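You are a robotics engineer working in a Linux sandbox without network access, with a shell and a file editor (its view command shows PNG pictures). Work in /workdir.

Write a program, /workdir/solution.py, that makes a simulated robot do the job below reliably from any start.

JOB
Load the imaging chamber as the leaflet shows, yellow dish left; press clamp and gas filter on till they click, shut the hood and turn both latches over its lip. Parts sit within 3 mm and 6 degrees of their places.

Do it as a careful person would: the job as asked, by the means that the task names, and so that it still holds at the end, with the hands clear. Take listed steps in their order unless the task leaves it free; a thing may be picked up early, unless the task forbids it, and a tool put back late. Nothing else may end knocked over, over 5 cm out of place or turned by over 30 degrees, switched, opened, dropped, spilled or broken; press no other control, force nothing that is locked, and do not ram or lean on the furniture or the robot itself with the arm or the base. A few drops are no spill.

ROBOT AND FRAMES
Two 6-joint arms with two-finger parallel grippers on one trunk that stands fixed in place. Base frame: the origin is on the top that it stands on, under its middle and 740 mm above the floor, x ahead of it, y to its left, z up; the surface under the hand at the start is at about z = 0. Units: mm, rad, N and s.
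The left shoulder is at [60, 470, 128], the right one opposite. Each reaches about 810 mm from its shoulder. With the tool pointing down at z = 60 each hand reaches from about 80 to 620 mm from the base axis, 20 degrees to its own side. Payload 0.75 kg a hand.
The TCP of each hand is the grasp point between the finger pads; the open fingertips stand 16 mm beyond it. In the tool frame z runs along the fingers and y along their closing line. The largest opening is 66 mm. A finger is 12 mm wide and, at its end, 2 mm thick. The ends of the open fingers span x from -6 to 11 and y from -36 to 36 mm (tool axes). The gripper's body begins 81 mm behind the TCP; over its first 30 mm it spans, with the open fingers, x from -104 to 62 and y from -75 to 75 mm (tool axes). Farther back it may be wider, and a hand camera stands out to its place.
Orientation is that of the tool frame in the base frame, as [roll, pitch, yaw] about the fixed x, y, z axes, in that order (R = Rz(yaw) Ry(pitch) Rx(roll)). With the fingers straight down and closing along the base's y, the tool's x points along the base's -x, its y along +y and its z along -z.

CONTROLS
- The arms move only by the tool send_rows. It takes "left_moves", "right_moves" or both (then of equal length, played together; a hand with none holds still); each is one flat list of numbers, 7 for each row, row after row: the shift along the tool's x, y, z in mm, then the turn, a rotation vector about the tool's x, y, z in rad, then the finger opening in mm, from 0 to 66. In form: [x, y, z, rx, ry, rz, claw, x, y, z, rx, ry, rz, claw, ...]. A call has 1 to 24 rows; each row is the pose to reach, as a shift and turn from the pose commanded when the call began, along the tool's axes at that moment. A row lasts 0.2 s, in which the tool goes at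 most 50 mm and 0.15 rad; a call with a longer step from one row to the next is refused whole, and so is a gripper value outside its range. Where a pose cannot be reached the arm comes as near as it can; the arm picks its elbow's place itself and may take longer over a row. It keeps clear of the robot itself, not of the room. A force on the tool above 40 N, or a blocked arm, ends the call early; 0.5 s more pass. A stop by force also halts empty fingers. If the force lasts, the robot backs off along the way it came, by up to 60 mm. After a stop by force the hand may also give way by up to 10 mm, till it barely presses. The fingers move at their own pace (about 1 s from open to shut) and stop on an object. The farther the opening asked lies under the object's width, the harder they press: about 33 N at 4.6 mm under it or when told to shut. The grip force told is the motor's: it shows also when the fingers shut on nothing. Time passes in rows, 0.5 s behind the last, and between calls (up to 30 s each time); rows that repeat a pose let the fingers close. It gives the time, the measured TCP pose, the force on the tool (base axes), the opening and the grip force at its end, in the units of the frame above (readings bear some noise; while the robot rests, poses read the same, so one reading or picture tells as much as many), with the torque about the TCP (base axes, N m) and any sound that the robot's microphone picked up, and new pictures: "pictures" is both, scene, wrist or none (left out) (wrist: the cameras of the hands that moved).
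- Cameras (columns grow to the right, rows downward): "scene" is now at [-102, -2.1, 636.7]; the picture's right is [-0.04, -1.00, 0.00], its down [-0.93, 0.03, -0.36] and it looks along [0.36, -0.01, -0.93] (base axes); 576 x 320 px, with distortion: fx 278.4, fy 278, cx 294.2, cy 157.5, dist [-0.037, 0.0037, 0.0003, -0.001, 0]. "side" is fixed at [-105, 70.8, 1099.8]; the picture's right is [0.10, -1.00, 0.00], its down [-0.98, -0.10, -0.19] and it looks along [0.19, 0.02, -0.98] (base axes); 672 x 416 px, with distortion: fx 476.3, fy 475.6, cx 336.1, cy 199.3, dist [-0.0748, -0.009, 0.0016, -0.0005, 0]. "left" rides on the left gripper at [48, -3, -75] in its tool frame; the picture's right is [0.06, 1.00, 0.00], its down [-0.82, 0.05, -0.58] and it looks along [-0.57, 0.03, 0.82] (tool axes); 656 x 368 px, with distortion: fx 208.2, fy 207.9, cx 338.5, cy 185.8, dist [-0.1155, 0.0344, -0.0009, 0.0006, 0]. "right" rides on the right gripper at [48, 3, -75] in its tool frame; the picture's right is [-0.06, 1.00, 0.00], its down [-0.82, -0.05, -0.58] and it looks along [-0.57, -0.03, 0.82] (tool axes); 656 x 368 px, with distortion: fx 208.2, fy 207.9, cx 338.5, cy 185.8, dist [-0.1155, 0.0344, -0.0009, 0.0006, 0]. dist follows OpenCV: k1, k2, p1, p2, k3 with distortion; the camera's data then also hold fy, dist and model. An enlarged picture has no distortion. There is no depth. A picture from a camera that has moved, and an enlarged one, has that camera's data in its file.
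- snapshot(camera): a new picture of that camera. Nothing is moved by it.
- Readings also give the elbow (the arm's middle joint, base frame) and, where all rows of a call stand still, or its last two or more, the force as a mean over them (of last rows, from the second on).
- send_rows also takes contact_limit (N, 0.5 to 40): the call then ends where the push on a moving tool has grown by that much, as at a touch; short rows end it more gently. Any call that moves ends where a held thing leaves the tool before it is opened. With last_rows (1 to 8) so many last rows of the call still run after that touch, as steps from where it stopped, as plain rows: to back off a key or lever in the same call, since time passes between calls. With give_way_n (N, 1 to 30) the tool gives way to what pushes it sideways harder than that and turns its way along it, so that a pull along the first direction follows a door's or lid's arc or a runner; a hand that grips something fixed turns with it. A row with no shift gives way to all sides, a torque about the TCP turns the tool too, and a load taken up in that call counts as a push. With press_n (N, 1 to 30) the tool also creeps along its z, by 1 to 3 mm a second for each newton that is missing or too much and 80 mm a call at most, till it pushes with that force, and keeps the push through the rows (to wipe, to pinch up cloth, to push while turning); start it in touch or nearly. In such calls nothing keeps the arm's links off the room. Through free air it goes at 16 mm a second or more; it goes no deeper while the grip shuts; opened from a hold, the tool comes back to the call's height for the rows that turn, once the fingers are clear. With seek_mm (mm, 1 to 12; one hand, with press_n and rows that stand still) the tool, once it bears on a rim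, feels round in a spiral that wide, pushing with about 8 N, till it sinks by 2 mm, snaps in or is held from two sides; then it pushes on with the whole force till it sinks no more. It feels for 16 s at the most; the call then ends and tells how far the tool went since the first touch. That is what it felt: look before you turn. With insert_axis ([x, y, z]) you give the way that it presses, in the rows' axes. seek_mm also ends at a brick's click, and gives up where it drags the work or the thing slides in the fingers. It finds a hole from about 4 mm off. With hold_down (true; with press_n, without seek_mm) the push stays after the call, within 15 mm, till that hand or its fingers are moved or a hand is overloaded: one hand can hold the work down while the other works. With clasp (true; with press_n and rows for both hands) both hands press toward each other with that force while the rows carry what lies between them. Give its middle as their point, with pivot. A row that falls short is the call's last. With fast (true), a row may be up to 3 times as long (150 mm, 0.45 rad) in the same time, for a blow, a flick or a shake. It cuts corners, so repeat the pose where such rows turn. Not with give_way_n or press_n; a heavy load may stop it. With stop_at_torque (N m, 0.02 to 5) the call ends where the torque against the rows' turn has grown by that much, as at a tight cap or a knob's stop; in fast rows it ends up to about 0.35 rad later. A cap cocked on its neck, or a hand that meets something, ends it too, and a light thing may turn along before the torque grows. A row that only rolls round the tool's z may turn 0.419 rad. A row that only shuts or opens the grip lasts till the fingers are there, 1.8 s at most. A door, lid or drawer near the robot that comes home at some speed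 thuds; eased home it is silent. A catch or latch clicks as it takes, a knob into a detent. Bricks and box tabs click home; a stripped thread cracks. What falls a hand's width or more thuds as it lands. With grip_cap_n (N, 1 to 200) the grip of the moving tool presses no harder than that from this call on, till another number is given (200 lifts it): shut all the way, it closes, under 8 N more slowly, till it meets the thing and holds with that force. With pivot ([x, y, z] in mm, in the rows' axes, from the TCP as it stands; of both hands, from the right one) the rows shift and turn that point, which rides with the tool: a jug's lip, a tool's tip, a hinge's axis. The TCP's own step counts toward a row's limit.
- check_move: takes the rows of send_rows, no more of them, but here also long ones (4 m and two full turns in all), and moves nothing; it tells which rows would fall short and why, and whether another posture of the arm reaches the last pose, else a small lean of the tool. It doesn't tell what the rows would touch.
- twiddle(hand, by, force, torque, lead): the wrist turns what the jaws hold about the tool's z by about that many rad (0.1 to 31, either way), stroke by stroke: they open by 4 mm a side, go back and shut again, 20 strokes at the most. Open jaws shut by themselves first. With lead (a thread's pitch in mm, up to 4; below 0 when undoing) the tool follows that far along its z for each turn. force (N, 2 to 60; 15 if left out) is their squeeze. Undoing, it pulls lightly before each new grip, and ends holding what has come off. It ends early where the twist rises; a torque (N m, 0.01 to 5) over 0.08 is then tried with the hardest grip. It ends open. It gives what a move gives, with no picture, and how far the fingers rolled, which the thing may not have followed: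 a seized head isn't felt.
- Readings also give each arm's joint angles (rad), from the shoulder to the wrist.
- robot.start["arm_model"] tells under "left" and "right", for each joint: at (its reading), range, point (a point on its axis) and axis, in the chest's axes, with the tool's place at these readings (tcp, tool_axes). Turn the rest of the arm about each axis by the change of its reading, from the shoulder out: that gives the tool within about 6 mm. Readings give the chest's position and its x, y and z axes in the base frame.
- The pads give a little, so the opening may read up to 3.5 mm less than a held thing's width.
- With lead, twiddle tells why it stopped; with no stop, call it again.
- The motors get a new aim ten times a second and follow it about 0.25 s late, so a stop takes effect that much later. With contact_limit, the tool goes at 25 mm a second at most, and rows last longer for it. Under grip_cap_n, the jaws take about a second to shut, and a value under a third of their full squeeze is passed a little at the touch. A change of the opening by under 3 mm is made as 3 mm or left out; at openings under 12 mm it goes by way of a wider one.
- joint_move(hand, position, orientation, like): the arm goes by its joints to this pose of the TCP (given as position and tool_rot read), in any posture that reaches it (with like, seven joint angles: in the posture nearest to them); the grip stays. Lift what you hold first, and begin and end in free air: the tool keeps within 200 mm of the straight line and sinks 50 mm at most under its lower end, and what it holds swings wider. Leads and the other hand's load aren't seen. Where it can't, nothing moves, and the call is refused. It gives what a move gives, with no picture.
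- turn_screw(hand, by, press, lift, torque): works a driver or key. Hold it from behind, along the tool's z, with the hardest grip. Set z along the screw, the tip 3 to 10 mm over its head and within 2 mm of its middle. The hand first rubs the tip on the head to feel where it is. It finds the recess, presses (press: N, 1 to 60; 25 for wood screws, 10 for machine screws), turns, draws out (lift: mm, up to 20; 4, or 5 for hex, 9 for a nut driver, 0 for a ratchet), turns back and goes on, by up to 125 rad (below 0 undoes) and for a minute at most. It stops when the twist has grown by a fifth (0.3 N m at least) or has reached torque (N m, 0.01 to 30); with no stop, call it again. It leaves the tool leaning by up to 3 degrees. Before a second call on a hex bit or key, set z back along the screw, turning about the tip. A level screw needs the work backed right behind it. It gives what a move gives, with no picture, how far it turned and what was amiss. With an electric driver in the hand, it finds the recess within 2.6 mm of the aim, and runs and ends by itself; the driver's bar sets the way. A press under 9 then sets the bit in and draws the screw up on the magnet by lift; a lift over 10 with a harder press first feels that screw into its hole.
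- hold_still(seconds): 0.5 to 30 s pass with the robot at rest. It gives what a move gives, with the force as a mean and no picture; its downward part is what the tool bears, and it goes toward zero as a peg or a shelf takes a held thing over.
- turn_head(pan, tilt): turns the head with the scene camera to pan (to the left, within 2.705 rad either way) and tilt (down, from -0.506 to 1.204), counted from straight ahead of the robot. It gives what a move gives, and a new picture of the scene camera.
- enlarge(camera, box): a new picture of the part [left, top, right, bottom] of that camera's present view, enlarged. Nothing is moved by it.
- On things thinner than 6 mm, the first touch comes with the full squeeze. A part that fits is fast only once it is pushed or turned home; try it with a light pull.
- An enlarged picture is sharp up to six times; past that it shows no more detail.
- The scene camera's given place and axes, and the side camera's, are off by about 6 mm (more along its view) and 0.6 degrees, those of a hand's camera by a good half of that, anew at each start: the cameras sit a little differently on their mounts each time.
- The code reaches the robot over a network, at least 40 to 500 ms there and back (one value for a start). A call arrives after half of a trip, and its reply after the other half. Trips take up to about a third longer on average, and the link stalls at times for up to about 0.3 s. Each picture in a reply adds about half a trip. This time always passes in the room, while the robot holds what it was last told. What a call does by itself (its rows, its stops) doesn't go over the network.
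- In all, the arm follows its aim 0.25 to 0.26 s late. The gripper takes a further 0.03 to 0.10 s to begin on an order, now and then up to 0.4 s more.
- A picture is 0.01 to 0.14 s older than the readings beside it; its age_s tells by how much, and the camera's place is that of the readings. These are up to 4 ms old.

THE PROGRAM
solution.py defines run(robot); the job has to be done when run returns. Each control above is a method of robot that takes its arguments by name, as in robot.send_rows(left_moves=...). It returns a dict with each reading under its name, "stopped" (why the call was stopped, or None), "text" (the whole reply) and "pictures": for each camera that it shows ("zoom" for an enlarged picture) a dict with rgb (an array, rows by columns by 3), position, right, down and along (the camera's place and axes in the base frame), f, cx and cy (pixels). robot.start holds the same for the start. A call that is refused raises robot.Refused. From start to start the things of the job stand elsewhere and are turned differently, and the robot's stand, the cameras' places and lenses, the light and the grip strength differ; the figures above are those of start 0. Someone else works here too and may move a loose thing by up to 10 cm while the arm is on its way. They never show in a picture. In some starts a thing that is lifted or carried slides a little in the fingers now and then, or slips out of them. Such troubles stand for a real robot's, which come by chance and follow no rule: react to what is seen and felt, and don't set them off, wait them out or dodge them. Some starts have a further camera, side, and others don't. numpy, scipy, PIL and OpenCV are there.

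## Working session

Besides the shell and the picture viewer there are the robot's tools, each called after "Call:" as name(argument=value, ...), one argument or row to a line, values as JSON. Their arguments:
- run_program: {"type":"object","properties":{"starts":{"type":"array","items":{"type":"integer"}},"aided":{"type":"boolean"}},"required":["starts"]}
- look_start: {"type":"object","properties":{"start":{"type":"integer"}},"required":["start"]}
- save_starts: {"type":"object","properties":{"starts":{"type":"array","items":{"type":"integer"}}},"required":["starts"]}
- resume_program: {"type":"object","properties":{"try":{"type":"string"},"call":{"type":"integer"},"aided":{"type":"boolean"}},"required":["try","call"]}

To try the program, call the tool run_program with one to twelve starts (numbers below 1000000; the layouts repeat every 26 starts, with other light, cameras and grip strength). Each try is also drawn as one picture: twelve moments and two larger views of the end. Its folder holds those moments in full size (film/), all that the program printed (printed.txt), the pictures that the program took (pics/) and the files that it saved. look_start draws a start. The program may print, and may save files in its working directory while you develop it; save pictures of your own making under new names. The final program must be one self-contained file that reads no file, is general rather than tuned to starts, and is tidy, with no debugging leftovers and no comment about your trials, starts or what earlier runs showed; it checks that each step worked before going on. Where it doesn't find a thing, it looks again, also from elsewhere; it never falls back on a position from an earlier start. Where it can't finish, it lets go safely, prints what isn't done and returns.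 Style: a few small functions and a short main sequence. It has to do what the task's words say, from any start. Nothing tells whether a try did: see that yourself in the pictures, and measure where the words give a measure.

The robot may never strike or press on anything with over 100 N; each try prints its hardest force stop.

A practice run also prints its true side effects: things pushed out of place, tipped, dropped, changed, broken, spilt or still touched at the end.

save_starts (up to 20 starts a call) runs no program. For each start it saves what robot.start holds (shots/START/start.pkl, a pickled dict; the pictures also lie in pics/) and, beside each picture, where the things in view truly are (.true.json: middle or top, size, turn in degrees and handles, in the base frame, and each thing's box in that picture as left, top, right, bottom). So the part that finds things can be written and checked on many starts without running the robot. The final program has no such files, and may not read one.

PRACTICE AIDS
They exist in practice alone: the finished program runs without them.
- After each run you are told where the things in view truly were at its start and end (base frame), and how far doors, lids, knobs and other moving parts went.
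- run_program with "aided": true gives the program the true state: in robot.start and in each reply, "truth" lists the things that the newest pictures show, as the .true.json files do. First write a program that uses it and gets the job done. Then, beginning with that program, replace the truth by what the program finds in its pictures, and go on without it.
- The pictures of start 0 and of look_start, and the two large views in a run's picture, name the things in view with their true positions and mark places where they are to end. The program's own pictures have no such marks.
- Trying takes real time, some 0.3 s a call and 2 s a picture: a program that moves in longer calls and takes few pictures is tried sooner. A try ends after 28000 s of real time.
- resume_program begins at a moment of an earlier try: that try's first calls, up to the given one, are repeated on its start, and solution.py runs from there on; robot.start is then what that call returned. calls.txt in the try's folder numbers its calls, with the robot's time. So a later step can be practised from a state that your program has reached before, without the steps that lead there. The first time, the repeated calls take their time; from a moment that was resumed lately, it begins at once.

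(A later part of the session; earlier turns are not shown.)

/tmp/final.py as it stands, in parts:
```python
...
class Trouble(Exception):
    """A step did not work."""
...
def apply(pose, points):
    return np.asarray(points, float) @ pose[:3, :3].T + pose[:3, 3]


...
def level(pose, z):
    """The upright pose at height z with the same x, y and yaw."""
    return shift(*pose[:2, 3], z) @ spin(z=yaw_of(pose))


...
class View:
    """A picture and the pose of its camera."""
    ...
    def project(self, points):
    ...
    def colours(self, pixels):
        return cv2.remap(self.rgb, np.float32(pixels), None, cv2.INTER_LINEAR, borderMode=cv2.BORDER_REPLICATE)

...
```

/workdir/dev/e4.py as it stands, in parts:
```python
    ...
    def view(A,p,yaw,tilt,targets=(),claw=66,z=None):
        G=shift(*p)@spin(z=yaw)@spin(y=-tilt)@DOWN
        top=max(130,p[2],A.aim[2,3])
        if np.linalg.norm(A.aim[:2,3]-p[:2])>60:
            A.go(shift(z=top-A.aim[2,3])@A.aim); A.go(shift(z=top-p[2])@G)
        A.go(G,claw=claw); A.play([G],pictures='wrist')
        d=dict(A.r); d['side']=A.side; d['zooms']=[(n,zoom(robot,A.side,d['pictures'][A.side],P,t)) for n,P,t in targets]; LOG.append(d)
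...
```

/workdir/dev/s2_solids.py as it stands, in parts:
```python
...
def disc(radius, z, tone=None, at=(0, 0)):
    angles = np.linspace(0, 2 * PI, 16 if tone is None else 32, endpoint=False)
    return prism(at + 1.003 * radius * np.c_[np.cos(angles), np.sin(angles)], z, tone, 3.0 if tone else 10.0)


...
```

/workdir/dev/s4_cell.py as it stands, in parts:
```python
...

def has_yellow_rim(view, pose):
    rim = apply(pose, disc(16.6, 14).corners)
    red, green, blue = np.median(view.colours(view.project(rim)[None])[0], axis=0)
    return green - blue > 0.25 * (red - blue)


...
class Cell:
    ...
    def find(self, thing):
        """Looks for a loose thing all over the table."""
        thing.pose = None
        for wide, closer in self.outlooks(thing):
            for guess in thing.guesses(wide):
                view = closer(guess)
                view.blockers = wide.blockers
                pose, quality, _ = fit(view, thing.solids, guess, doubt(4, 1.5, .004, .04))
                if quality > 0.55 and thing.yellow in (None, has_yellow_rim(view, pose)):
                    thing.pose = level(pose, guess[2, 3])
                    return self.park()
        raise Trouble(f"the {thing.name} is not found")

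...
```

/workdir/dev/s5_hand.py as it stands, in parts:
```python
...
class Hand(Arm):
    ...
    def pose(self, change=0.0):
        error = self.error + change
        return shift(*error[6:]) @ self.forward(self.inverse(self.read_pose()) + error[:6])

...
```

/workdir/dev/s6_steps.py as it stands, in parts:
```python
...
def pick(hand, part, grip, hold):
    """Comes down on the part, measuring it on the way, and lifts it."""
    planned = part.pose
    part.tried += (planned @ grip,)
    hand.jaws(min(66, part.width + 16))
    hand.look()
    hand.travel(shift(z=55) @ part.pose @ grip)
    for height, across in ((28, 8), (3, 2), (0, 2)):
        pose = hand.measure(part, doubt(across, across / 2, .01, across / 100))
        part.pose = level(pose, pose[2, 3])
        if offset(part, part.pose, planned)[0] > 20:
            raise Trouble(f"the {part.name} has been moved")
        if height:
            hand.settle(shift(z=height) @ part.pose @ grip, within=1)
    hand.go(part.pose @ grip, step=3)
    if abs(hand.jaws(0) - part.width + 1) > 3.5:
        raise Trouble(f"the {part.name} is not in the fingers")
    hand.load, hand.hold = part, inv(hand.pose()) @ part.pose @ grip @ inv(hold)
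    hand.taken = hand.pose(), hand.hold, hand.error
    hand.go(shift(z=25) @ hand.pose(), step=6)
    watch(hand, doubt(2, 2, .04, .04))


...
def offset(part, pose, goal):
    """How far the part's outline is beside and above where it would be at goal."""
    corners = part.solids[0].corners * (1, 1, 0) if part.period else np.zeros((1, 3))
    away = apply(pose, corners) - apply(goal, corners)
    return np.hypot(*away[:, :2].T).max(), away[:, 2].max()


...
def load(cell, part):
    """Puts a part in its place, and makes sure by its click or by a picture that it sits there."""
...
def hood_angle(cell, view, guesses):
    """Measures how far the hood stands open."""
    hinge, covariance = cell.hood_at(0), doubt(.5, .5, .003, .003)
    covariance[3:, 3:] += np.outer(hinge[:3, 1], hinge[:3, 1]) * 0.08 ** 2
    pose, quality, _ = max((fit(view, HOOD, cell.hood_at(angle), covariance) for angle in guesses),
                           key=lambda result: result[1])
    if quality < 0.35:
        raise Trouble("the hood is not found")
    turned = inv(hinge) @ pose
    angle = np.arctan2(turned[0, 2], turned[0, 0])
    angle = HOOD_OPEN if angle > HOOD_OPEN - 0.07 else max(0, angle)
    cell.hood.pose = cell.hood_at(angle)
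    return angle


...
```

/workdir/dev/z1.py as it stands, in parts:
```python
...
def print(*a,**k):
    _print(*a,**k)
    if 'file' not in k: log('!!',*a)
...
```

Call:
run_program(
  starts=[18,19,20,21,22,23,24,25],
  aided=false,
)

```text
start 18: the program ran to its end; ended at 695 s after 461 calls; force stops 0; side effects: none; picture: runs/045_start18/film.png
truly, at the start (base frame, mm): wick trough middle [275.0, 296.0, 10.0], turned -88.0 degrees; dish carrier middle [206.0, 218.0, 17.0], turned -89.0 degrees; imaging dish middle [23.0, -196.0, 7.0], turned -116.0 degrees; dish cover middle [267.0, -166.0, 5.0], turned -81.0 degrees; imaging dish middle [92.0, -161.0, 7.0], turned -81.0 degrees; dish cover middle [327.0, -295.0, 5.0], turned -111.0 degrees; dish clamp middle [18.0, 244.0, 8.0], turned -76.0 degrees; gas filter middle [337.0, -194.0, 24.0], turned -93.0 degrees; chamber hood middle [316.0, 20.0, 85.0], turned to 105.0 degrees (shut 0.0, open 105.0); right hood latch middle [137.0, -36.0, 38.0], turned to 0.0 degrees (shut 90.0, open 0.0); left hood latch middle [137.0, 76.0, 38.0], turned to 0.0 degrees (shut 90.0, open 0.0); filter peg middle [337.0, -194.0, 7.0], turned -93.0 degrees; leaflet middle [436.0, 377.0, 133.0], turned -87.0 degrees
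truly, at the end (base frame, mm): wick trough middle [247.0, 20.0, 26.0], turned -90.0 degrees; dish carrier middle [195.0, 20.0, 33.0], turned -90.0 degrees; imaging dish middle [195.0, 54.0, 26.0], turned -115.0 degrees; dish cover middle [194.0, 53.0, 31.0], turned -96.0 degrees; imaging dish middle [195.0, -14.0, 26.0], turned -80.0 degrees; dish cover middle [195.0, -15.0, 31.0], turned -112.0 degrees; dish clamp middle [195.0, 20.0, 45.0], turned -90.0 degrees; gas filter middle [215.0, -90.0, 42.0], turned -93.0 degrees; leaflet middle [436.0, 377.0, 133.0], turned -87.0 degrees; filter peg middle [337.0, -195.0, 7.0], turned -93.0 degrees
truly, parts that move: chamber hood turns from 0 (shut) to 105 (open) degrees: 105 at the start, -0 to 105 on the way, -0 at the end; right hood latch turns from 90 (shut) to 0 (open) degrees: 0 at the start, 0 to 90 on the way, 90 at the end; left hood latch turns from 90 (shut) to 0 (open) degrees: 0 at the start, 0 to 90 on the way, 90 at the end
The chamber is loaded, shut and latched.

start 19: the program ran to its end; ended at 808 s after 484 calls; force stops 0; side effects: none; picture: runs/045_start19/film.png
truly, at the start (base frame, mm): wick trough middle [315.0, 282.0, 10.0], turned -101.0 degrees; dish carrier middle [212.0, 228.0, 17.0], turned -91.0 degrees; imaging dish middle [35.0, -196.0, 7.0], turned -123.0 degrees; dish cover middle [265.0, -222.0, 5.0], turned -97.0 degrees; imaging dish middle [145.0, -205.0, 7.0], turned -85.0 degrees; dish cover middle [113.0, -306.0, 5.0], turned -59.0 degrees; dish clamp middle [18.0, 167.0, 8.0], turned -81.0 degrees; gas filter middle [359.0, -184.0, 24.0], turned -59.0 degrees; chamber hood middle [316.0, 20.0, 85.0], turned to 105.0 degrees (shut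 0.0, open 105.0); filter peg middle [359.0, -184.0, 7.0], turned -59.0 degrees; left hood latch middle [137.0, 76.0, 38.0], turned to 0.0 degrees (shut 90.0, open 0.0); right hood latch middle [137.0, -36.0, 38.0], turned to 0.0 degrees (shut 90.0, open 0.0); leaflet middle [465.0, 409.0, 133.0], turned -91.0 degrees
truly, at the end (base frame, mm): wick trough middle [247.0, 20.0, 26.0], turned -90.0 degrees; dish carrier middle [195.0, 19.0, 33.0], turned -90.0 degrees; imaging dish middle [196.0, 54.0, 26.0], turned -123.0 degrees; dish cover middle [195.0, -14.0, 31.0], turned -97.0 degrees; imaging dish middle [195.0, -14.0, 26.0], turned -86.0 degrees; dish cover middle [196.0, 54.0, 31.0], turned -58.0 degrees; dish clamp middle [195.0, 19.0, 45.0], turned -90.0 degrees; gas filter middle [215.0, -90.0, 42.0], turned -58.0 degrees; leaflet middle [465.0, 409.0, 133.0], turned -91.0 degrees; filter peg middle [359.0, -184.0, 7.0], turned -59.0 degrees
truly, parts that move: chamber hood turns from 0 (shut) to 105 (open) degrees: 105 at the start, -0 to 105 on the way, -0 at the end; left hood latch turns from 90 (shut) to 0 (open) degrees: 0 at the start, 0 to 90 on the way, 90 at the end; right hood latch turns from 90 (shut) to 0 (open) degrees: 0 at the start, 0 to 90 on the way, 90 at the end
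The chamber is loaded, shut and latched.

start 20: the program ran to its end; ended at 939 s after 578 calls; force stops 0; side effects: none; picture: runs/045_start20/film.png
truly, at the start (base frame, mm): wick trough middle [322.0, 189.0, 10.0], turned -93.0 degrees; dish carrier middle [210.0, 242.0, 17.0], turned -100.0 degrees; imaging dish middle [58.0, -219.0, 7.0], turned -110.0 degrees; dish cover middle [178.0, -197.0, 5.0], turned -75.0 degrees; imaging dish middle [50.0, -140.0, 7.0], turned -89.0 degrees; dish cover middle [161.0, -295.0, 5.0], turned -88.0 degrees; dish clamp middle [77.0, 246.0, 8.0], turned -110.0 degrees; gas filter middle [294.0, -219.0, 24.0], turned -94.0 degrees; chamber hood middle [316.0, 20.0, 85.0], turned to 105.0 degrees (shut 0.0, open 105.0); left hood latch middle [137.0, 76.0, 38.0], turned to 0.0 degrees (shut 90.0, open 0.0); right hood latch middle [137.0, -36.0, 38.0], turned to 0.0 degrees (shut 90.0, open 0.0); filter peg middle [294.0, -219.0, 7.0], turned -94.0 degrees; leaflet middle [455.0, 382.0, 133.0], turned -90.0 degrees
truly, at the end (base frame, mm): wick trough middle [248.0, 20.0, 26.0], turned -90.0 degrees; dish carrier middle [197.0, 19.0, 33.0], turned -90.0 degrees; imaging dish middle [196.0, 54.0, 26.0], turned -108.0 degrees; dish cover middle [197.0, 53.0, 31.0], turned -76.0 degrees; imaging dish middle [197.0, -15.0, 26.0], turned -88.0 degrees; dish cover middle [196.0, -16.0, 31.0], turned -86.0 degrees; dish clamp middle [197.0, 19.0, 45.0], turned -90.0 degrees; gas filter middle [215.0, -90.0, 42.0], turned -94.0 degrees; leaflet middle [455.0, 382.0, 133.0], turned -90.0 degrees; filter peg middle [295.0, -219.0, 7.0], turned -94.0 degrees
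truly, parts that move: chamber hood turns from 0 (shut) to 105 (open) degrees: 105 at the start, -0 to 105 on the way, -0 at the end; left hood latch turns from 90 (shut) to 0 (open) degrees: 0 at the start, 0 to 90 on the way, 90 at the end; right hood latch turns from 90 (shut) to 0 (open) degrees: 0 at the start, 0 to 90 on the way, 90 at the end
the trough does not sit in its place
The chamber is loaded, shut and latched.

start 21: the program ran to its end; ended at 702 s after 465 calls; force stops 0; side effects: none; picture: runs/045_start21/film.png
truly, at the start (base frame, mm): wick trough middle [285.0, 245.0, 10.0], turned -90.0 degrees; dish carrier middle [217.0, 243.0, 17.0], turned -94.0 degrees; imaging dish middle [-3.0, -135.0, 7.0], turned -77.0 degrees; dish cover middle [211.0, -208.0, 5.0], turned -94.0 degrees; imaging dish middle [85.0, -141.0, 7.0], turned -80.0 degrees; dish cover middle [259.0, -289.0, 5.0], turned -92.0 degrees; dish clamp middle [26.0, 235.0, 8.0], turned -94.0 degrees; gas filter middle [365.0, -202.0, 24.0], turned -123.0 degrees; chamber hood middle [316.0, 20.0, 85.0], turned to 105.0 degrees (shut 0.0, open 105.0); right hood latch middle [137.0, -36.0, 38.0], turned to 0.0 degrees (shut 90.0, open 0.0); left hood latch middle [137.0, 76.0, 38.0], turned to 0.0 degrees (shut 90.0, open 0.0); filter peg middle [365.0, -202.0, 7.0], turned -123.0 degrees; leaflet middle [443.0, 361.0, 133.0], turned -99.0 degrees
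truly, at the end (base frame, mm): wick trough middle [247.0, 19.0, 26.0], turned -90.0 degrees; dish carrier middle [196.0, 19.0, 33.0], turned -90.0 degrees; imaging dish middle [196.0, 54.0, 26.0], turned -47.0 degrees; dish cover middle [196.0, 54.0, 31.0], turned -95.0 degrees; imaging dish middle [196.0, -14.0, 26.0], turned -79.0 degrees; dish cover middle [196.0, -15.0, 31.0], turned -92.0 degrees; dish clamp middle [196.0, 19.0, 45.0], turned -90.0 degrees; gas filter middle [215.0, -90.0, 42.0], turned -122.0 degrees; leaflet middle [443.0, 361.0, 133.0], turned -99.0 degrees; filter peg middle [364.0, -202.0, 7.0], turned -123.0 degrees
truly, parts that move: chamber hood turns from 0 (shut) to 105 (open) degrees: 105 at the start, -0 to 105 on the way, -0 at the end; right hood latch turns from 90 (shut) to 0 (open) degrees: 0 at the start, 0 to 90 on the way, 90 at the end; left hood latch turns from 90 (shut) to 0 (open) degrees: 0 at the start, 0 to 90 on the way, 90 at the end
The chamber is loaded, shut and latched.

start 22: the program ran to its end; ended at 817 s after 489 calls; force stops 0; side effects: none; picture: runs/045_start22/film.png
truly, at the start (base frame, mm): wick trough middle [285.0, 245.0, 10.0], turned -90.0 degrees; dish carrier middle [212.0, 266.0, 17.0], turned -102.0 degrees; imaging dish middle [-1.0, -236.0, 7.0], turned -113.0 degrees; dish cover middle [138.0, -201.0, 5.0], turned -126.0 degrees; imaging dish middle [70.0, -69.0, 7.0], turned -100.0 degrees; dish cover middle [313.0, -208.0, 5.0], turned -109.0 degrees; dish clamp middle [54.0, 258.0, 8.0], turned -80.0 degrees; gas filter middle [397.0, -200.0, 24.0], turned -63.0 degrees; chamber hood middle [316.0, 20.0, 85.0], turned to 105.0 degrees (shut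 0.0, open 105.0); filter peg middle [397.0, -200.0, 7.0], turned -63.0 degrees; right hood latch middle [137.0, -36.0, 38.0], turned to 0.0 degrees (shut 90.0, open 0.0); leaflet middle [443.0, 402.0, 133.0], turned -82.0 degrees; left hood latch middle [137.0, 76.0, 38.0], turned to 0.0 degrees (shut 90.0, open 0.0)
truly, at the end (base frame, mm): wick trough middle [247.0, 19.0, 26.0], turned -90.0 degrees; dish carrier middle [197.0, 19.0, 33.0], turned -90.0 degrees; imaging dish middle [196.0, 54.0, 26.0], turned -111.0 degrees; dish cover middle [196.0, 53.0, 31.0], turned -125.0 degrees; imaging dish middle [197.0, -14.0, 26.0], turned -130.0 degrees; dish cover middle [197.0, -14.0, 31.0], turned -138.0 degrees; dish clamp middle [197.0, 19.0, 45.0], turned -90.0 degrees; gas filter middle [215.0, -90.0, 42.0], turned -63.0 degrees; leaflet middle [443.0, 402.0, 133.0], turned -82.0 degrees; filter peg middle [396.0, -200.0, 7.0], turned -63.0 degrees
truly, parts that move: chamber hood turns from 0 (shut) to 105 (open) degrees: 105 at the start, -0 to 105 on the way, -0 at the end; right hood latch turns from 90 (shut) to 0 (open) degrees: 0 at the start, 0 to 90 on the way, 90 at the end; left hood latch turns from 90 (shut) to 0 (open) degrees: 0 at the start, 0 to 90 on the way, 90 at the end
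The chamber is loaded, shut and latched.

start 23: the program ran to its end; ended at 792 s after 468 calls; force stops 0; side effects: none; picture: runs/045_start23/film.png
truly, at the start (base frame, mm): wick trough middle [291.0, 270.0, 10.0], turned -91.0 degrees; dish carrier middle [199.0, 252.0, 17.0], turned -74.0 degrees; imaging dish middle [53.0, -293.0, 7.0], turned -78.0 degrees; dish cover middle [251.0, -197.0, 5.0], turned -88.0 degrees; imaging dish middle [69.0, -208.0, 7.0], turned -129.0 degrees; dish cover middle [188.0, -269.0, 5.0], turned -84.0 degrees; dish clamp middle [41.0, 198.0, 8.0], turned -92.0 degrees; gas filter middle [370.0, -231.0, 24.0], turned -107.0 degrees; chamber hood middle [316.0, 20.0, 85.0], turned to 105.0 degrees (shut 0.0, open 105.0); leaflet middle [455.0, 325.0, 133.0], turned -98.0 degrees; left hood latch middle [137.0, 76.0, 38.0], turned to 0.0 degrees (shut 90.0, open 0.0); filter peg middle [370.0, -231.0, 7.0], turned -107.0 degrees; right hood latch middle [137.0, -36.0, 38.0], turned to 0.0 degrees (shut 90.0, open 0.0)
truly, at the end (base frame, mm): wick trough middle [247.0, 20.0, 26.0], turned -90.0 degrees; dish carrier middle [196.0, 19.0, 33.0], turned -90.0 degrees; imaging dish middle [196.0, 53.0, 26.0], turned -79.0 degrees; dish cover middle [196.0, -14.0, 31.0], turned -89.0 degrees; imaging dish middle [196.0, -14.0, 26.0], turned -129.0 degrees; dish cover middle [195.0, 54.0, 31.0], turned -84.0 degrees; dish clamp middle [196.0, 19.0, 45.0], turned -90.0 degrees; gas filter middle [215.0, -90.0, 42.0], turned -108.0 degrees; leaflet middle [455.0, 325.0, 133.0], turned -98.0 degrees; filter peg middle [370.0, -231.0, 7.0], turned -107.0 degrees
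truly, parts that move: chamber hood turns from 0 (shut) to 105 (open) degrees: 105 at the start, -0 to 105 on the way, -0 at the end; left hood latch turns from 90 (shut) to 0 (open) degrees: 0 at the start, 0 to 90 on the way, 90 at the end; right hood latch turns from 90 (shut) to 0 (open) degrees: 0 at the start, 0 to 90 on the way, 90 at the end
The chamber is loaded, shut and latched.

start 24: the program ran to its end; ended at 1170 s after 600 calls; force stops 0; side effects: none; picture: runs/045_start24/film.png
truly, at the start (base frame, mm): wick trough middle [225.0, 343.0, 10.0], turned -83.0 degrees; dish carrier middle [148.0, 261.0, 17.0], turned -90.0 degrees; imaging dish middle [14.0, -122.0, 7.0], turned -78.0 degrees; dish cover middle [184.0, -148.0, 5.0], turned -83.0 degrees; imaging dish middle [75.0, -175.0, 7.0], turned -99.0 degrees; dish cover middle [118.0, -265.0, 5.0], turned -118.0 degrees; dish clamp middle [-2.0, 229.0, 8.0], turned -100.0 degrees; gas filter middle [308.0, -186.0, 24.0], turned -111.0 degrees; leaflet middle [374.0, 327.0, 133.0], turned -88.0 degrees; filter peg middle [308.0, -186.0, 7.0], turned -111.0 degrees
truly, at the end (base frame, mm): wick trough middle [197.0, 70.0, 26.0], turned -90.0 degrees; dish carrier middle [146.0, 70.0, 33.0], turned -90.0 degrees; imaging dish middle [14.0, -183.0, 7.0], turned -74.0 degrees; dish cover middle [184.0, -148.0, 5.0], turned -83.0 degrees; imaging dish middle [146.0, 104.0, 26.0], turned -69.0 degrees; dish cover middle [118.0, -265.0, 5.0], turned -118.0 degrees; dish clamp middle [-2.0, 229.0, 8.0], turned -100.0 degrees; gas filter middle [308.0, -186.0, 24.0], turned -111.0 degrees; leaflet middle [374.0, 327.0, 133.0], turned -88.0 degrees; filter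 peg middle [308.0, -186.0, 7.0], turned -111.0 degrees; chamber hood middle [266.0, 70.0, 85.0], turned to 105.0 degrees (shut 0.0, open 105.0); left hood latch middle [87.0, 126.0, 38.0], turned to 0.0 degrees (shut 90.0, open 0.0)
truly, parts that move: chamber hood turns from 0 (shut) to 105 (open) degrees: 105 at the start, 105 to 105 on the way, 105 at the end; left hood latch turns from 90 (shut) to 0 (open) degrees: 0 at the start, 0 to 0 on the way, 0 at the end; right hood latch turns from 90 (shut) to 0 (open) degrees: 0 at the start, 0 to 0 on the way, 0 at the end
the yellow dish has been moved
the red dish is not found
the red dish is not found
the red dish is not found
the red dish is not found
the red dish is not found
the red dish is not found
the red dish is not found
the red dish is not found
Not done: load the red dish, load the cover of the yellow dish, load the cover of the red dish, load the clamp, load the gas filter, shut the hood, turn the left latch, turn the right latch

start 25: the program ran to its end; ended at 831 s after 503 calls; force stops 0; side effects: none; picture: runs/045_start25/film.png
truly, at the start (base frame, mm): wick trough middle [293.0, 276.0, 10.0], turned -87.0 degrees; dish carrier middle [204.0, 236.0, 17.0], turned -103.0 degrees; imaging dish middle [126.0, -265.0, 7.0], turned -64.0 degrees; dish cover middle [119.0, -167.0, 5.0], turned -88.0 degrees; imaging dish middle [44.0, -191.0, 7.0], turned -116.0 degrees; dish cover middle [229.0, -210.0, 5.0], turned -90.0 degrees; dish clamp middle [34.0, 181.0, 8.0], turned -75.0 degrees; gas filter middle [331.0, -125.0, 24.0], turned -115.0 degrees; chamber hood middle [316.0, 20.0, 85.0], turned to 105.0 degrees (shut 0.0, open 105.0); filter peg middle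 [331.0, -125.0, 7.0], turned -115.0 degrees; right hood latch middle [137.0, -36.0, 38.0], turned to 0.0 degrees (shut 90.0, open 0.0); left hood latch middle [137.0, 76.0, 38.0], turned to 0.0 degrees (shut 90.0, open 0.0); leaflet middle [458.0, 376.0, 133.0], turned -95.0 degrees
truly, at the end (base frame, mm): wick trough middle [248.0, 19.0, 26.0], turned -90.0 degrees; dish carrier middle [195.0, 19.0, 33.0], turned -90.0 degrees; imaging dish middle [196.0, 54.0, 26.0], turned -64.0 degrees; dish cover middle [196.0, 53.0, 31.0], turned -87.0 degrees; imaging dish middle [196.0, -14.0, 26.0], turned -115.0 degrees; dish cover middle [195.0, -15.0, 31.0], turned -89.0 degrees; dish clamp middle [195.0, 19.0, 45.0], turned -90.0 degrees; gas filter middle [215.0, -90.0, 42.0], turned -85.0 degrees; leaflet middle [458.0, 376.0, 133.0], turned -95.0 degrees; filter peg middle [331.0, -125.0, 7.0], turned -115.0 degrees
truly, parts that move: chamber hood turns from 0 (shut) to 105 (open) degrees: 105 at the start, -0 to 105 on the way, -0 at the end; right hood latch turns from 90 (shut) to 0 (open) degrees: 0 at the start, 0 to 90 on the way, 90 at the end; left hood latch turns from 90 (shut) to 0 (open) degrees: 0 at the start, 0 to 90 on the way, 90 at the end
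The chamber is loaded, shut and latched.
```

```bash
cd /workdir; ls runs/045_start24/pics | grep png | tr '\n' ' ' | cut -c1-2200; echo; awk '{print $1,$2,$4}' runs/045_start24/calls.txt | sed -n 130,260p | tr '\n' ';'; cat dev/b.sh; cat dev/zx.py | head -80
```

```text
000_left.png 000_right.png 000_scene.png 000_side.png 011_scene.png 012_scene.png 013_zoom.png 014_side.png 015_zoom.png 018_left.png 019_left.png 021_right.png 023_right.png 024_scene.png 025_zoom.png 026_scene.png 027_zoom.png 028_scene.png 029_zoom.png 030_zoom.png 032_scene.png 033_zoom.png 034_zoom.png 035_scene.png 036_zoom.png 037_zoom.png 038_scene.png 039_zoom.png 040_zoom.png 041_scene.png 042_zoom.png 043_zoom.png 044_scene.png 045_zoom.png 046_zoom.png 047_scene.png 048_zoom.png 049_zoom.png 051_scene.png 052_zoom.png 053_zoom.png 057_left.png 060_left.png 068_left.png 070_left.png 075_left.png 078_left.png 080_left.png 084_left.png 092_left.png 096_left.png 102_scene.png 103_zoom.png 107_left.png 110_left.png 113_left.png 116_left.png 120_left.png 123_left.png 125_left.png 129_left.png 135_left.png 139_left.png 146_scene.png 147_zoom.png 153_right.png 157_right.png 164_scene.png 165_zoom.png 169_right.png 171_right.png 176_right.png 178_right.png 183_right.png 185_right.png 188_right.png 193_right.png 212_right.png 216_right.png 222_scene.png 223_zoom.png 224_scene.png 225_zoom.png 226_zoom.png 227_zoom.png 228_zoom.png 229_zoom.png 230_zoom.png 231_side.png 232_zoom.png 233_zoom.png 234_zoom.png 235_zoom.png 236_zoom.png 237_zoom.png 242_left.png 249_right.png 255_left.png 261_right.png 267_left.png 272_right.png 278_scene.png 279_zoom.png 280_scene.png 281_zoom.png 282_zoom.png 283_zoom.png 284_zoom.png 285_zoom.png 286_zoom.png 287_side.png 288_zoom.png 289_zoom.png 290_zoom.png 291_zoom.png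 292_zoom.png 293_zoom.png 297_left.png 304_right.png 311_left.png 316_right.png 322_left.png 327_right.png 332_scene.png 333_zoom.png 334_scene.png 335_zoom.png 336_zoom.png 337_zoom.png 338_zoom.png 339_zoom.png 340_zoom.png 341_side.png 342_zoom.png 343_zoom.png 344_zoom.png 345_zoom.png 346_zoom.png 347_zoom.png 351_left.png 358_right.png 364_left.png 370_right.png 375_left.png 381_right.png 386_scene.png 387_zoom.png 388_scene.png 389_zoom.png 390_zoom.png 391_zoom.png 392_zoom.png 393_zoom.png 394_zoom.png 395_side.png 396_zoom.png 397_zoom.png 398_zoom.png 399_zoom.png 400_zoom.png 401_zoom.png 405_left.png 412_right.png 417_left.png 422_right.png 428_l

130 203.0 check_move;131 204.1 send_rows;132 205.1 send_rows;133 211.5 send_rows;134 212.9 send_rows;135 213.8 send_rows;136 216.8 send_rows;137 219.0 send_rows;138 224.7 send_rows;139 226.1 send_rows;140 227.2 joint_move;141 227.4 snapshot;142 227.8 enlarge;143 229.2 check_move;144 229.5 check_move;145 230.6 send_rows;146 231.6 send_rows;147 237.7 send_rows;148 238.7 send_rows;149 241.8 send_rows;150 244.1 send_rows;151 246.3 send_rows;152 247.3 send_rows;153 250.2 send_rows;154 251.1 send_rows;155 252.7 send_rows;156 254.1 send_rows;157 256.0 send_rows;158 257.0 send_rows;159 261.9 send_rows;160 262.9 send_rows;161 266.2 send_rows;162 268.6 send_rows;163 269.6 send_rows;164 272.2 send_rows;165 274.4 send_rows;166 276.3 send_rows;167 277.3 send_rows;168 279.9 send_rows;169 280.9 send_rows;170 281.8 send_rows;171 282.8 send_rows;172 283.7 send_rows;173 284.7 send_rows;174 285.7 send_rows;175 286.7 send_rows;176 287.6 send_rows;177 288.5 send_rows;178 289.5 send_rows;179 290.5 send_rows;180 291.4 send_rows;181 292.4 send_rows;182 293.4 send_rows;183 294.3 send_rows;184 295.5 send_rows;185 296.4 send_rows;186 298.5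 send_rows;187 300.5 send_rows;188 301.4 send_rows;189 303.9 send_rows;190 306.1 send_rows;191 311.9 send_rows;192 314.6 send_rows;193 315.7 joint_move;194 315.9 snapshot;195 316.3 enlarge;196 316.8 snapshot;197 317.2 enlarge;198 319.1 enlarge;199 319.7 enlarge;200 320.2 enlarge;201 320.7 enlarge;202 321.1 enlarge;203 321.6 snapshot;204 322.1 enlarge;205 323.9 enlarge;206 324.5 enlarge;207 325.1 enlarge;208 325.6 enlarge;209 326.1 enlarge;210 327.8 send_rows;211 335.3 send_rows;212 337.1 send_rows;213 338.0 send_rows;214 345.8 send_rows;215 346.7 send_rows;216 347.7 joint_move;217 348.8 send_rows;218 354.4 send_rows;219 355.4 send_rows;220 362.9 send_rows;221 364.0 send_rows;222 365.0 joint_move;223 365.9 send_rows;224 369.9 send_rows;225 370.9 send_rows;226 377.1 send_rows;227 378.1 joint_move;228 379.1 send_rows;229 383.2 send_rows;230 384.2 send_rows;231 390.4 send_rows;232 391.4 joint_move;233 392.3 send_rows;234 397.1 send_rows;235 398.1 send_rows;236 404.8 send_rows;237 405.8 joint_move;238 406.7 send_rows;239 411.5 send_rows;240 412.5 send_rows;241 415.2 send_rows;242 417.1 send_rows;243 421.9 send_rows;244 422.9 joint_move;245 423.1 snapshot;246 423.6 enlarge;247 423.9 snapshot;248 424.4 enlarge;249 426.4 enlarge;250 427.0 enlarge;251 427.5 enlarge;252 428.1 enlarge;253 428.6 enlarge;254 429.2 snapshot;255 429.6 enlarge;256 431.6 enlarge;257 432.1 enlarge;258 432.6 enlarge;259 433.2 enlarge;260 433.7 enlarge;#!/bin/bash
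cd /workdir/dev; cat s[1-8]_*.py z0.py z1.py "$@" > ../solution.py; python3 -c "exec(open('../solution.py').read())"

def push2(self, height, force, lag):
    start, top = self.aim, self.pose()[2, 3]
    for depth in np.arange(1.5, 40, 1.5):
        if self.pose()[2, 3] < height or self.reading("wrist_force")[2] > force or self.clicked:
            break
        sunk = min(depth, top - self.pose()[2, 3] + lag)
        arm, wrist = (self.inverse(shift(z=-z) @ start) for z in (depth, sunk))
        self.send([self.forward(np.r_[arm[:3], wrist[3:]])])
    return depth
def set_down(hand, part, goal):
    hand.travel(shift(z=part.entry + 20) @ goal @ inv(hand.hold))
    watch(hand, doubt(3, 3, .05, .05))
    hand.settle(shift(z=part.entry + 15) @ goal @ inv(hand.hold), within=1.5)
    out=goal[:2,3]-hand.shoulder[:2]; out/=np.linalg.norm(out); R=np.array([out,(-out[1],out[0])])
    trials=[(b,lag) for b in (0,1,2,3) for lag in (40,3)] if part.name in('trough','yellow dish','red dish','clamp','gas filter','carrier') else [(0,3),(1,3),(1,40)]
    for n,(b,lag) in enumerate(trials+[(1,3)]*5):
        last=n>=len(trials)
        g=shift(*-b*out)@goal
        watch(hand); line_up(hand, shift(z=part.entry+4)@g)
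        p0=hand.pose()@hand.hold
        tool=g@inv(hand.hold); hand.clicked=False
        hand.go(shift(z=part.entry / 2) @ tool, step=1.3)
        p1=hand.pose()@hand.hold
        d=push2(hand,tool[2,3]+(3 if part.clicks else -.3),12,lag)
        if last and part.clicks and hand.pose()[2,3]<tool[2,3]+4: d+=push2(hand,tool[2,3]-5,35,lag)
        p2=hand.pose()@hand.hold; F=np.array(hand.reading('wrist_force'))
        hand.go(hand.pose()); p3=watch(hand)
        f=lambda p: '%5.1f %4.1f %4.1f t%.1f'%(*(R@(p-goal)[:2,3]),(p-goal)[2,3],np.degrees(np.arccos(min(1,(p[:3,2]@goal[:3,2])))))
        above=offset(part,p3,goal)[1]
        _print('%-8s'%part.name[:8],hand.side[0],b,'%2d'%lag,'|',f(p0),'|',f(p1),'|',f(p2),'d%.0f F%.0f'%(d,F[2]),'|',f(p3),'above %.1f'%above,'CLICK' if hand.clicked else '')
        if hand.clicked or last and not part.clicks and above<1.3: return
        hand.go(shift(z=part.entry + 10) @ goal @ inv(hand.hold), step=3)
    raise Trouble('no')
```

View /workdir/runs/045_start24/film.png

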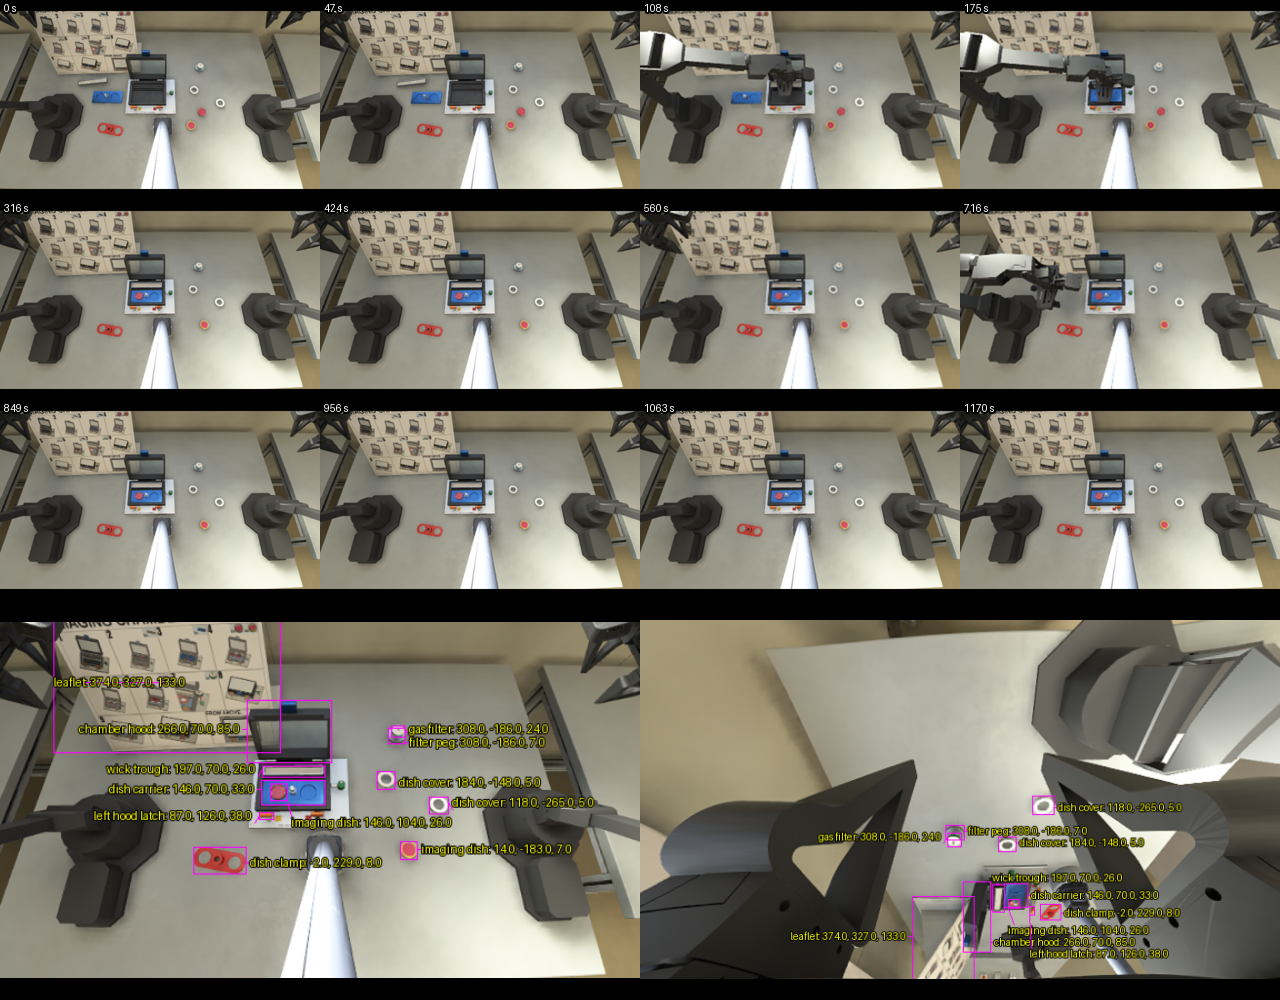

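```bash
cd /workdir; python3 - <<'E'
import cv2,numpy as np
d='runs/045_start24/pics/'
ims=[cv2.resize(cv2.imread(d+n+'.png'),(656,368)) for n in ('147_zoom','153_right','157_right','165_zoom','169_right','171_right')]
cv2.imwrite('pics/m.png',np.vstack([np.hstack(ims[i:i+2]) for i in (0,2,4)]))
E
sed -n 118,152p runs/045_start24/calls.txt | tr '\n' ';'
```

```text
118 187.7 s send_rows;119 188.6 s send_rows;120 190.3 s send_rows;121 192.3 s send_rows;122 197.9 s send_rows;123 199.0 s send_rows;124 200.0 s joint_move;125 200.2 s snapshot;126 200.6 s enlarge;127 202.2 s check_move;128 202.5 s check_move;129 202.7 s check_move;130 203.0 s check_move;131 204.1 s send_rows;132 205.1 s send_rows;133 211.5 s send_rows;134 212.9 s send_rows;135 213.8 s send_rows;136 216.8 s send_rows;137 219.0 s send_rows;138 224.7 s send_rows;139 226.1 s send_rows;140 227.2 s joint_move;141 227.4 s snapshot;142 227.8 s enlarge;143 229.2 s check_move;144 229.5 s check_move;145 230.6 s send_rows;146 231.6 s send_rows;147 237.7 s send_rows;148 238.7 s send_rows;149 241.8 s send_rows;150 244.1 s send_rows;151 246.3 s send_rows;152 247.3 s send_rows;
```

View /workdir/pics/m.png

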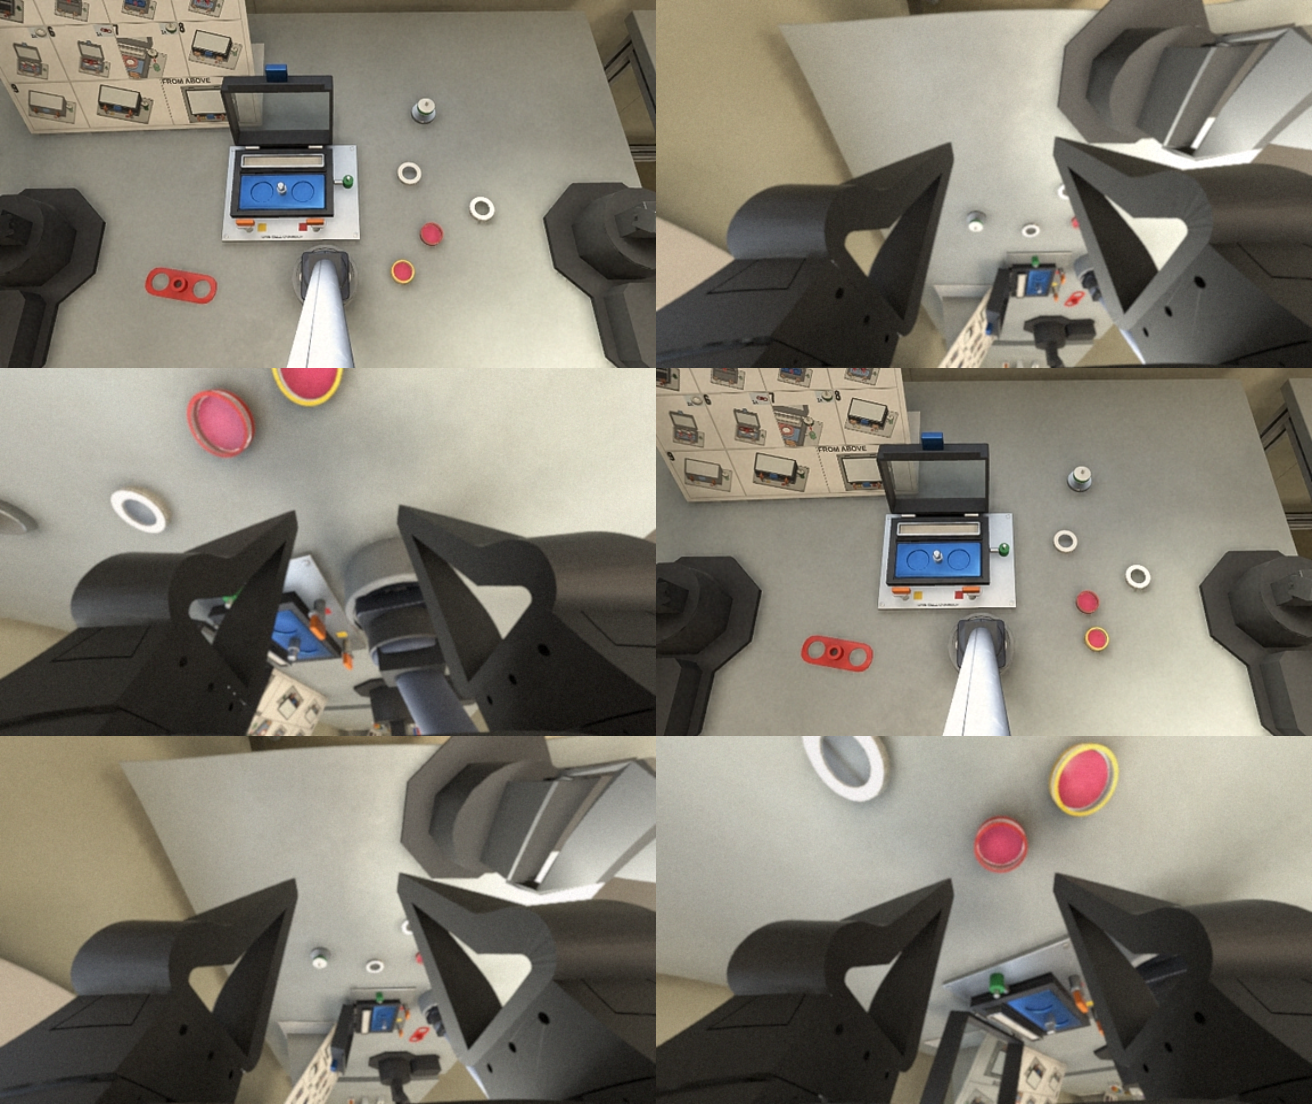

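```bash
cd /workdir/dev; cat z0.py; echo ------; cat z1.py; echo -----; cat zy.py
```

```text
import pickle as _pk, time as _time
np.set_printoptions(precision=1, suppress=True, linewidth=220)
_LOG=[]; _fit=fit; _OUT=open('log.txt','w')
def log(*a): print(*a,file=_OUT,flush=True)
def _show(view,solids,pose,text,sc=1.5):
    im=(255*(view.rgb/255)**0.75).astype(np.uint8)
    im=cv2.resize(im,None,fx=sc,fy=sc,interpolation=cv2.INTER_CUBIC)[:,:,::-1].copy()
    px,nr,_,tones=outline(view,solids,pose)
    if len(px):
        gap,w=nearest_edges(view,px,nr,tones,.8)
        for u,k in zip(px,w): cv2.circle(im,tuple(np.round(((u+0.5)*sc-0.5)*16).astype(int).tolist()),14,(0,255,0) if k>.15 else (255,0,255),-1,cv2.LINE_AA,4)
    cv2.putText(im,text,(3,14),0,0.5,(0,0,0),3); cv2.putText(im,text,(3,14),0,0.5,(0,255,255),1)
    return im
def fit(view,solids,guess,covariance,tries=3):
    r=_fit(view,solids,guess,covariance,tries); n=len(_LOG)
    name=next((k for k,v in globals().items() if v is solids),'marks' if len(solids)>8 else 'other')
    t=twist_to(guess,r[0]); npx=len(outline(view,solids,r[0])[0])
    text='fit %d %s q=%.2f n=%d d=%s %s'%(n,name,r[1],npx,t[:3],np.degrees(t[3:])); log('   ',text)
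    cv2.imwrite('fit_%03d.jpg'%n,_show(view,solids,r[0],text),[1,88])
    _LOG.append(dict(name=name,rgb=view.rgb.astype(np.uint8),focal=view.focal,centre=view.centre,dist=view.dist,view=view.pose,guess=guess,cov=covariance,pose=r[0],q=r[1]))
    return r
def dump(): _pk.dump(_LOG,open('fits.pkl','wb'))
------

_run=run; _TR={}
def _wrapm(cls,name,after):
    f=getattr(cls,name)
    def g(self,*a,**k):
        try: return f(self,*a,**k)
        finally: after(self,*a,**k)
    setattr(cls,name,g)
def _after_send(h,aims,**k):
    r=h.reply; extra=[l for l in r['text'].split('\n') if any(w in l.lower() for w in('sound','click','thud','heard','short','stop'))]
    log(h.side,'t=%.0f'%r['t'],'rows',len(aims),'at',h.pose()[:3,3],'F',np.array(h.reading('wrist_force')),'open',h.reading('opening'),r['stopped'] or '',*extra)
_wrapm(Hand,'send',_after_send)
def _after_settle(h,goal,within=.5):
    t=twist_to(h.pose(),goal); log('  settled miss',t[:3],np.degrees(t[3:]),'sag',h.sag*1000)
_wrapm(Hand,'settle',_after_settle)
def _after_look(h,at=None): log('  look err',np.degrees(h.error[:6]),h.error[6:])
_wrapm(Hand,'look',_after_look)
_reaches=Hand.reaches
def _r2(h,poses,opening,spare):
    r=_reaches(h,poses,opening,spare)
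    if not r or spare<12: log('   reaches',h.side,poses[0][:3,3],spare,r)
    return r
Hand.reaches=_r2
_print=print
def print(*a,**k):
    _print(*a,**k)
    if 'file' not in k: log('!!',*a)
def _trace(name):
    f=globals()[name]
    def g(*a,**k):
        t0=_time.time(); log('>>',name,*[x.name for x in a if hasattr(x,'name')])
        r=f(*a,**k)
        if name=='plan_grip': log('   plan',r[0].side,'yaw',np.degrees(yaw_of(a[1].pose@r[1][0]@DOWN)).round(),'lean',np.degrees(np.arcsin(r[1][0][2,0])).round(),r[1][0][:3,3],'seat yaw',np.degrees(yaw_of(r[1][2]@r[1][1]@DOWN)).round(),'%.1fs'%(_time.time()-t0))
        if name=='hood_angle': log('   hood at %.1f'%np.degrees(r))
        if name=='offset': log('   offset %.2f %.2f'%r,(a[1]-a[2])[:3,3],np.degrees(twist_to(a[2],a[1])[3:]))
        return r
    globals()[name]=g
for _n in('load','plan_grip','pick','set_down','line_up','lower','let_go','offset','shut_hood','turn_latch','put_back','hood_angle'):
    if _n in globals(): _trace(_n)
def run(robot):
    try: _run(robot)
    except Trouble as e: print('GAVE UP',e)
    finally: dump()
-----

_set_up=Cell.set_up
def _su(cell):
    _set_up(cell); cell.cameras=["scene"]
Cell.set_up=_su
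_done=set()
def once(key):
    if key in _done: return False
    _done.add(key); return True
_lower=lower
def lower(hand,part,goal):
    if part.name in ('trough','red dish','clamp','gas filter') and once(('low',part.name)): raise Trouble('TEST: put back '+part.name)
    return _lower(hand,part,goal)
_let_go=let_go
def let_go(hand,width):
    part=hand.load
    _let_go(hand,width)
    if part is not None and part.pose is not None and not part.fixed and part.name in () and once(('lost',part.name)):
        part.pose=None; raise Trouble('TEST: lost at seat '+part.name)
_follow=Hand.follow
def _f(hand,poses,**k):
    import inspect
    who=inspect.stack()[1].function
    if who in('shut_hood','turn_latch') and once((who,)):
        _follow(hand,poses[:len(poses)//5 if who=='shut_hood' else 9],**k); raise Trouble('TEST: stop in '+who)
    return _follow(hand,poses,**k)
Hand.follow=_f
```

```bash
cd /workdir/dev; cat > /tmp/c.py <<'E'
import pickle,glob,sys,numpy as np,cv2
src=''.join(open(f).read() for f in sorted(glob.glob('/workdir/dev/s[1-8]_*.py')))
exec(src)
out=[]
for d in sorted(glob.glob('/workdir/runs/04[0-3]_start*'))+sorted(glob.glob('/workdir/runs/03[5-9]_start*')):
    try: L=pickle.load(open(d+'/fits.pkl','rb'))
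    except Exception as e: continue
    row=[]
    for n,f in enumerate(L):
        if f['name']=='DISH' and f['q']>.35:
            v=View.__new__(View); v.rgb=f['rgb'].astype(np.float32); v.focal=f['focal']; v.centre=f['centre']; v.dist=f['dist']; v.pose=f['view']
            rim=apply(f['pose'],disc(16.6,14).corners)
            r,g,b=np.median(v.colours(v.project(rim)[None])[0],axis=0)
            hand=v.rgb.shape[:2]==(368,656) and v.focal[0]<260
            row.append(('h' if hand else 'z')+'%.2f'%((g-b)/(r-b))); out.append((hand,(g-b)/(r-b),r-b,d[-12:],n))
    print(d.split('/')[-1],' '.join(row)) if len(sys.argv)>1 else None
for hand in (0,1):
    a=np.array([o[1] for o in out if o[0]==hand]); print(hand,len(a),np.histogram(a,np.arange(-.4,1.3,.1))[0])
    print([ (round(float(o[1]),2),round(float(o[2])),*o[3:]) for o in out if o[0]==hand and .1<o[1]<.45])
    print('min r-b',sorted(round(float(o[2])) for o in out if o[0]==hand)[:10])
E
python3 /tmp/c.py; du -sh /workdir/runs; df -h /workdir | tail -1
```

```text
0 378 [  0   0   2  70 144   3   0   0  46  41  10  52   6   4   0   0]
[(0.45, 81, '043_start104', 21), (0.42, 83, '043_start104', 47), (0.42, 83, '043_start104', 72), (0.43, 100, '/035_start33', 83), (0.1, 95, '/035_start34', 121), (0.44, 84, '/036_start56', 35), (0.43, 87, '/036_start56', 62), (0.44, 80, '/037_start57', 36), (0.44, 82, '/037_start57', 61), (0.11, 126, '/037_start80', 11), (0.1, 94, '/037_start80', 101), (0.44, 94, '/037_start82', 64), (0.43, 91, '/038_start83', 38), (0.44, 90, '/038_start83', 63)]
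min r-b [54, 54, 55, 56, 56, 56, 56, 56, 57, 57]
1 793 [  0   0   0  75 315   1   0   0   0   0  34 328  35   5   0   0]
[(0.11, 72, '/036_start54', 113)]
min r-b [49, 50, 51, 52, 52, 52, 53, 53, 54, 54]
19G	/workdir/runs
/dev/vda        252G   20G   62G  25% /
```

```bash
cd /workdir/dev; python3 - <<'E'
def sub(f,a,b):
    s=open(f).read(); assert s.count(a)==1,(f,a); open(f,'w').write(s.replace(a,b))
sub('s4_cell.py','''def has_yellow_rim(view, pose):
    rim = apply(pose, disc(16.6, 14).corners)
    red, green, blue = np.median(view.colours(view.project(rim)[None])[0], axis=0)
    return green - blue > 0.25 * (red - blue)
''','''def has_its_colour(view, thing, pose):
    """False if the thing is one of the dishes, and the rim at this pose is that of the other."""
    rim = apply(pose, disc(16.6, 14).corners)
    red, green, blue = np.median(view.colours(view.project(rim)[None])[0], axis=0)
    return thing.yellow in (None, green - blue > 0.27 * (red - blue))
''')
sub('s4_cell.py','if quality > 0.55 and thing.yellow in (None, has_yellow_rim(view, pose)):','if quality > 0.55 and has_its_colour(view, thing, pose):')
sub('s5_hand.py','''        if quality < 0.35:
            thing.pose = thing.pose''','''        if quality < 0.35 or not has_its_colour(view, thing, pose):
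            thing.pose = thing.pose''')
sub('s6_steps.py','''        part.pose = level(pose, pose[2, 3])
        if offset(part, part.pose, planned)[0] > 20:
            raise Trouble(f"the {part.name} has been moved")
''','''        part.pose = level(pose, pose[2, 3])
        if offset(part, part.pose, planned)[0] > 20:
            part.pose = None
            raise Trouble(f"the {part.name} has been moved")
''')
E
./b.sh; rm -rf /workdir/runs/0[0-2]*_start*/pics; du -sh /workdir/runs
```

```text
18G	/workdir/runs
```

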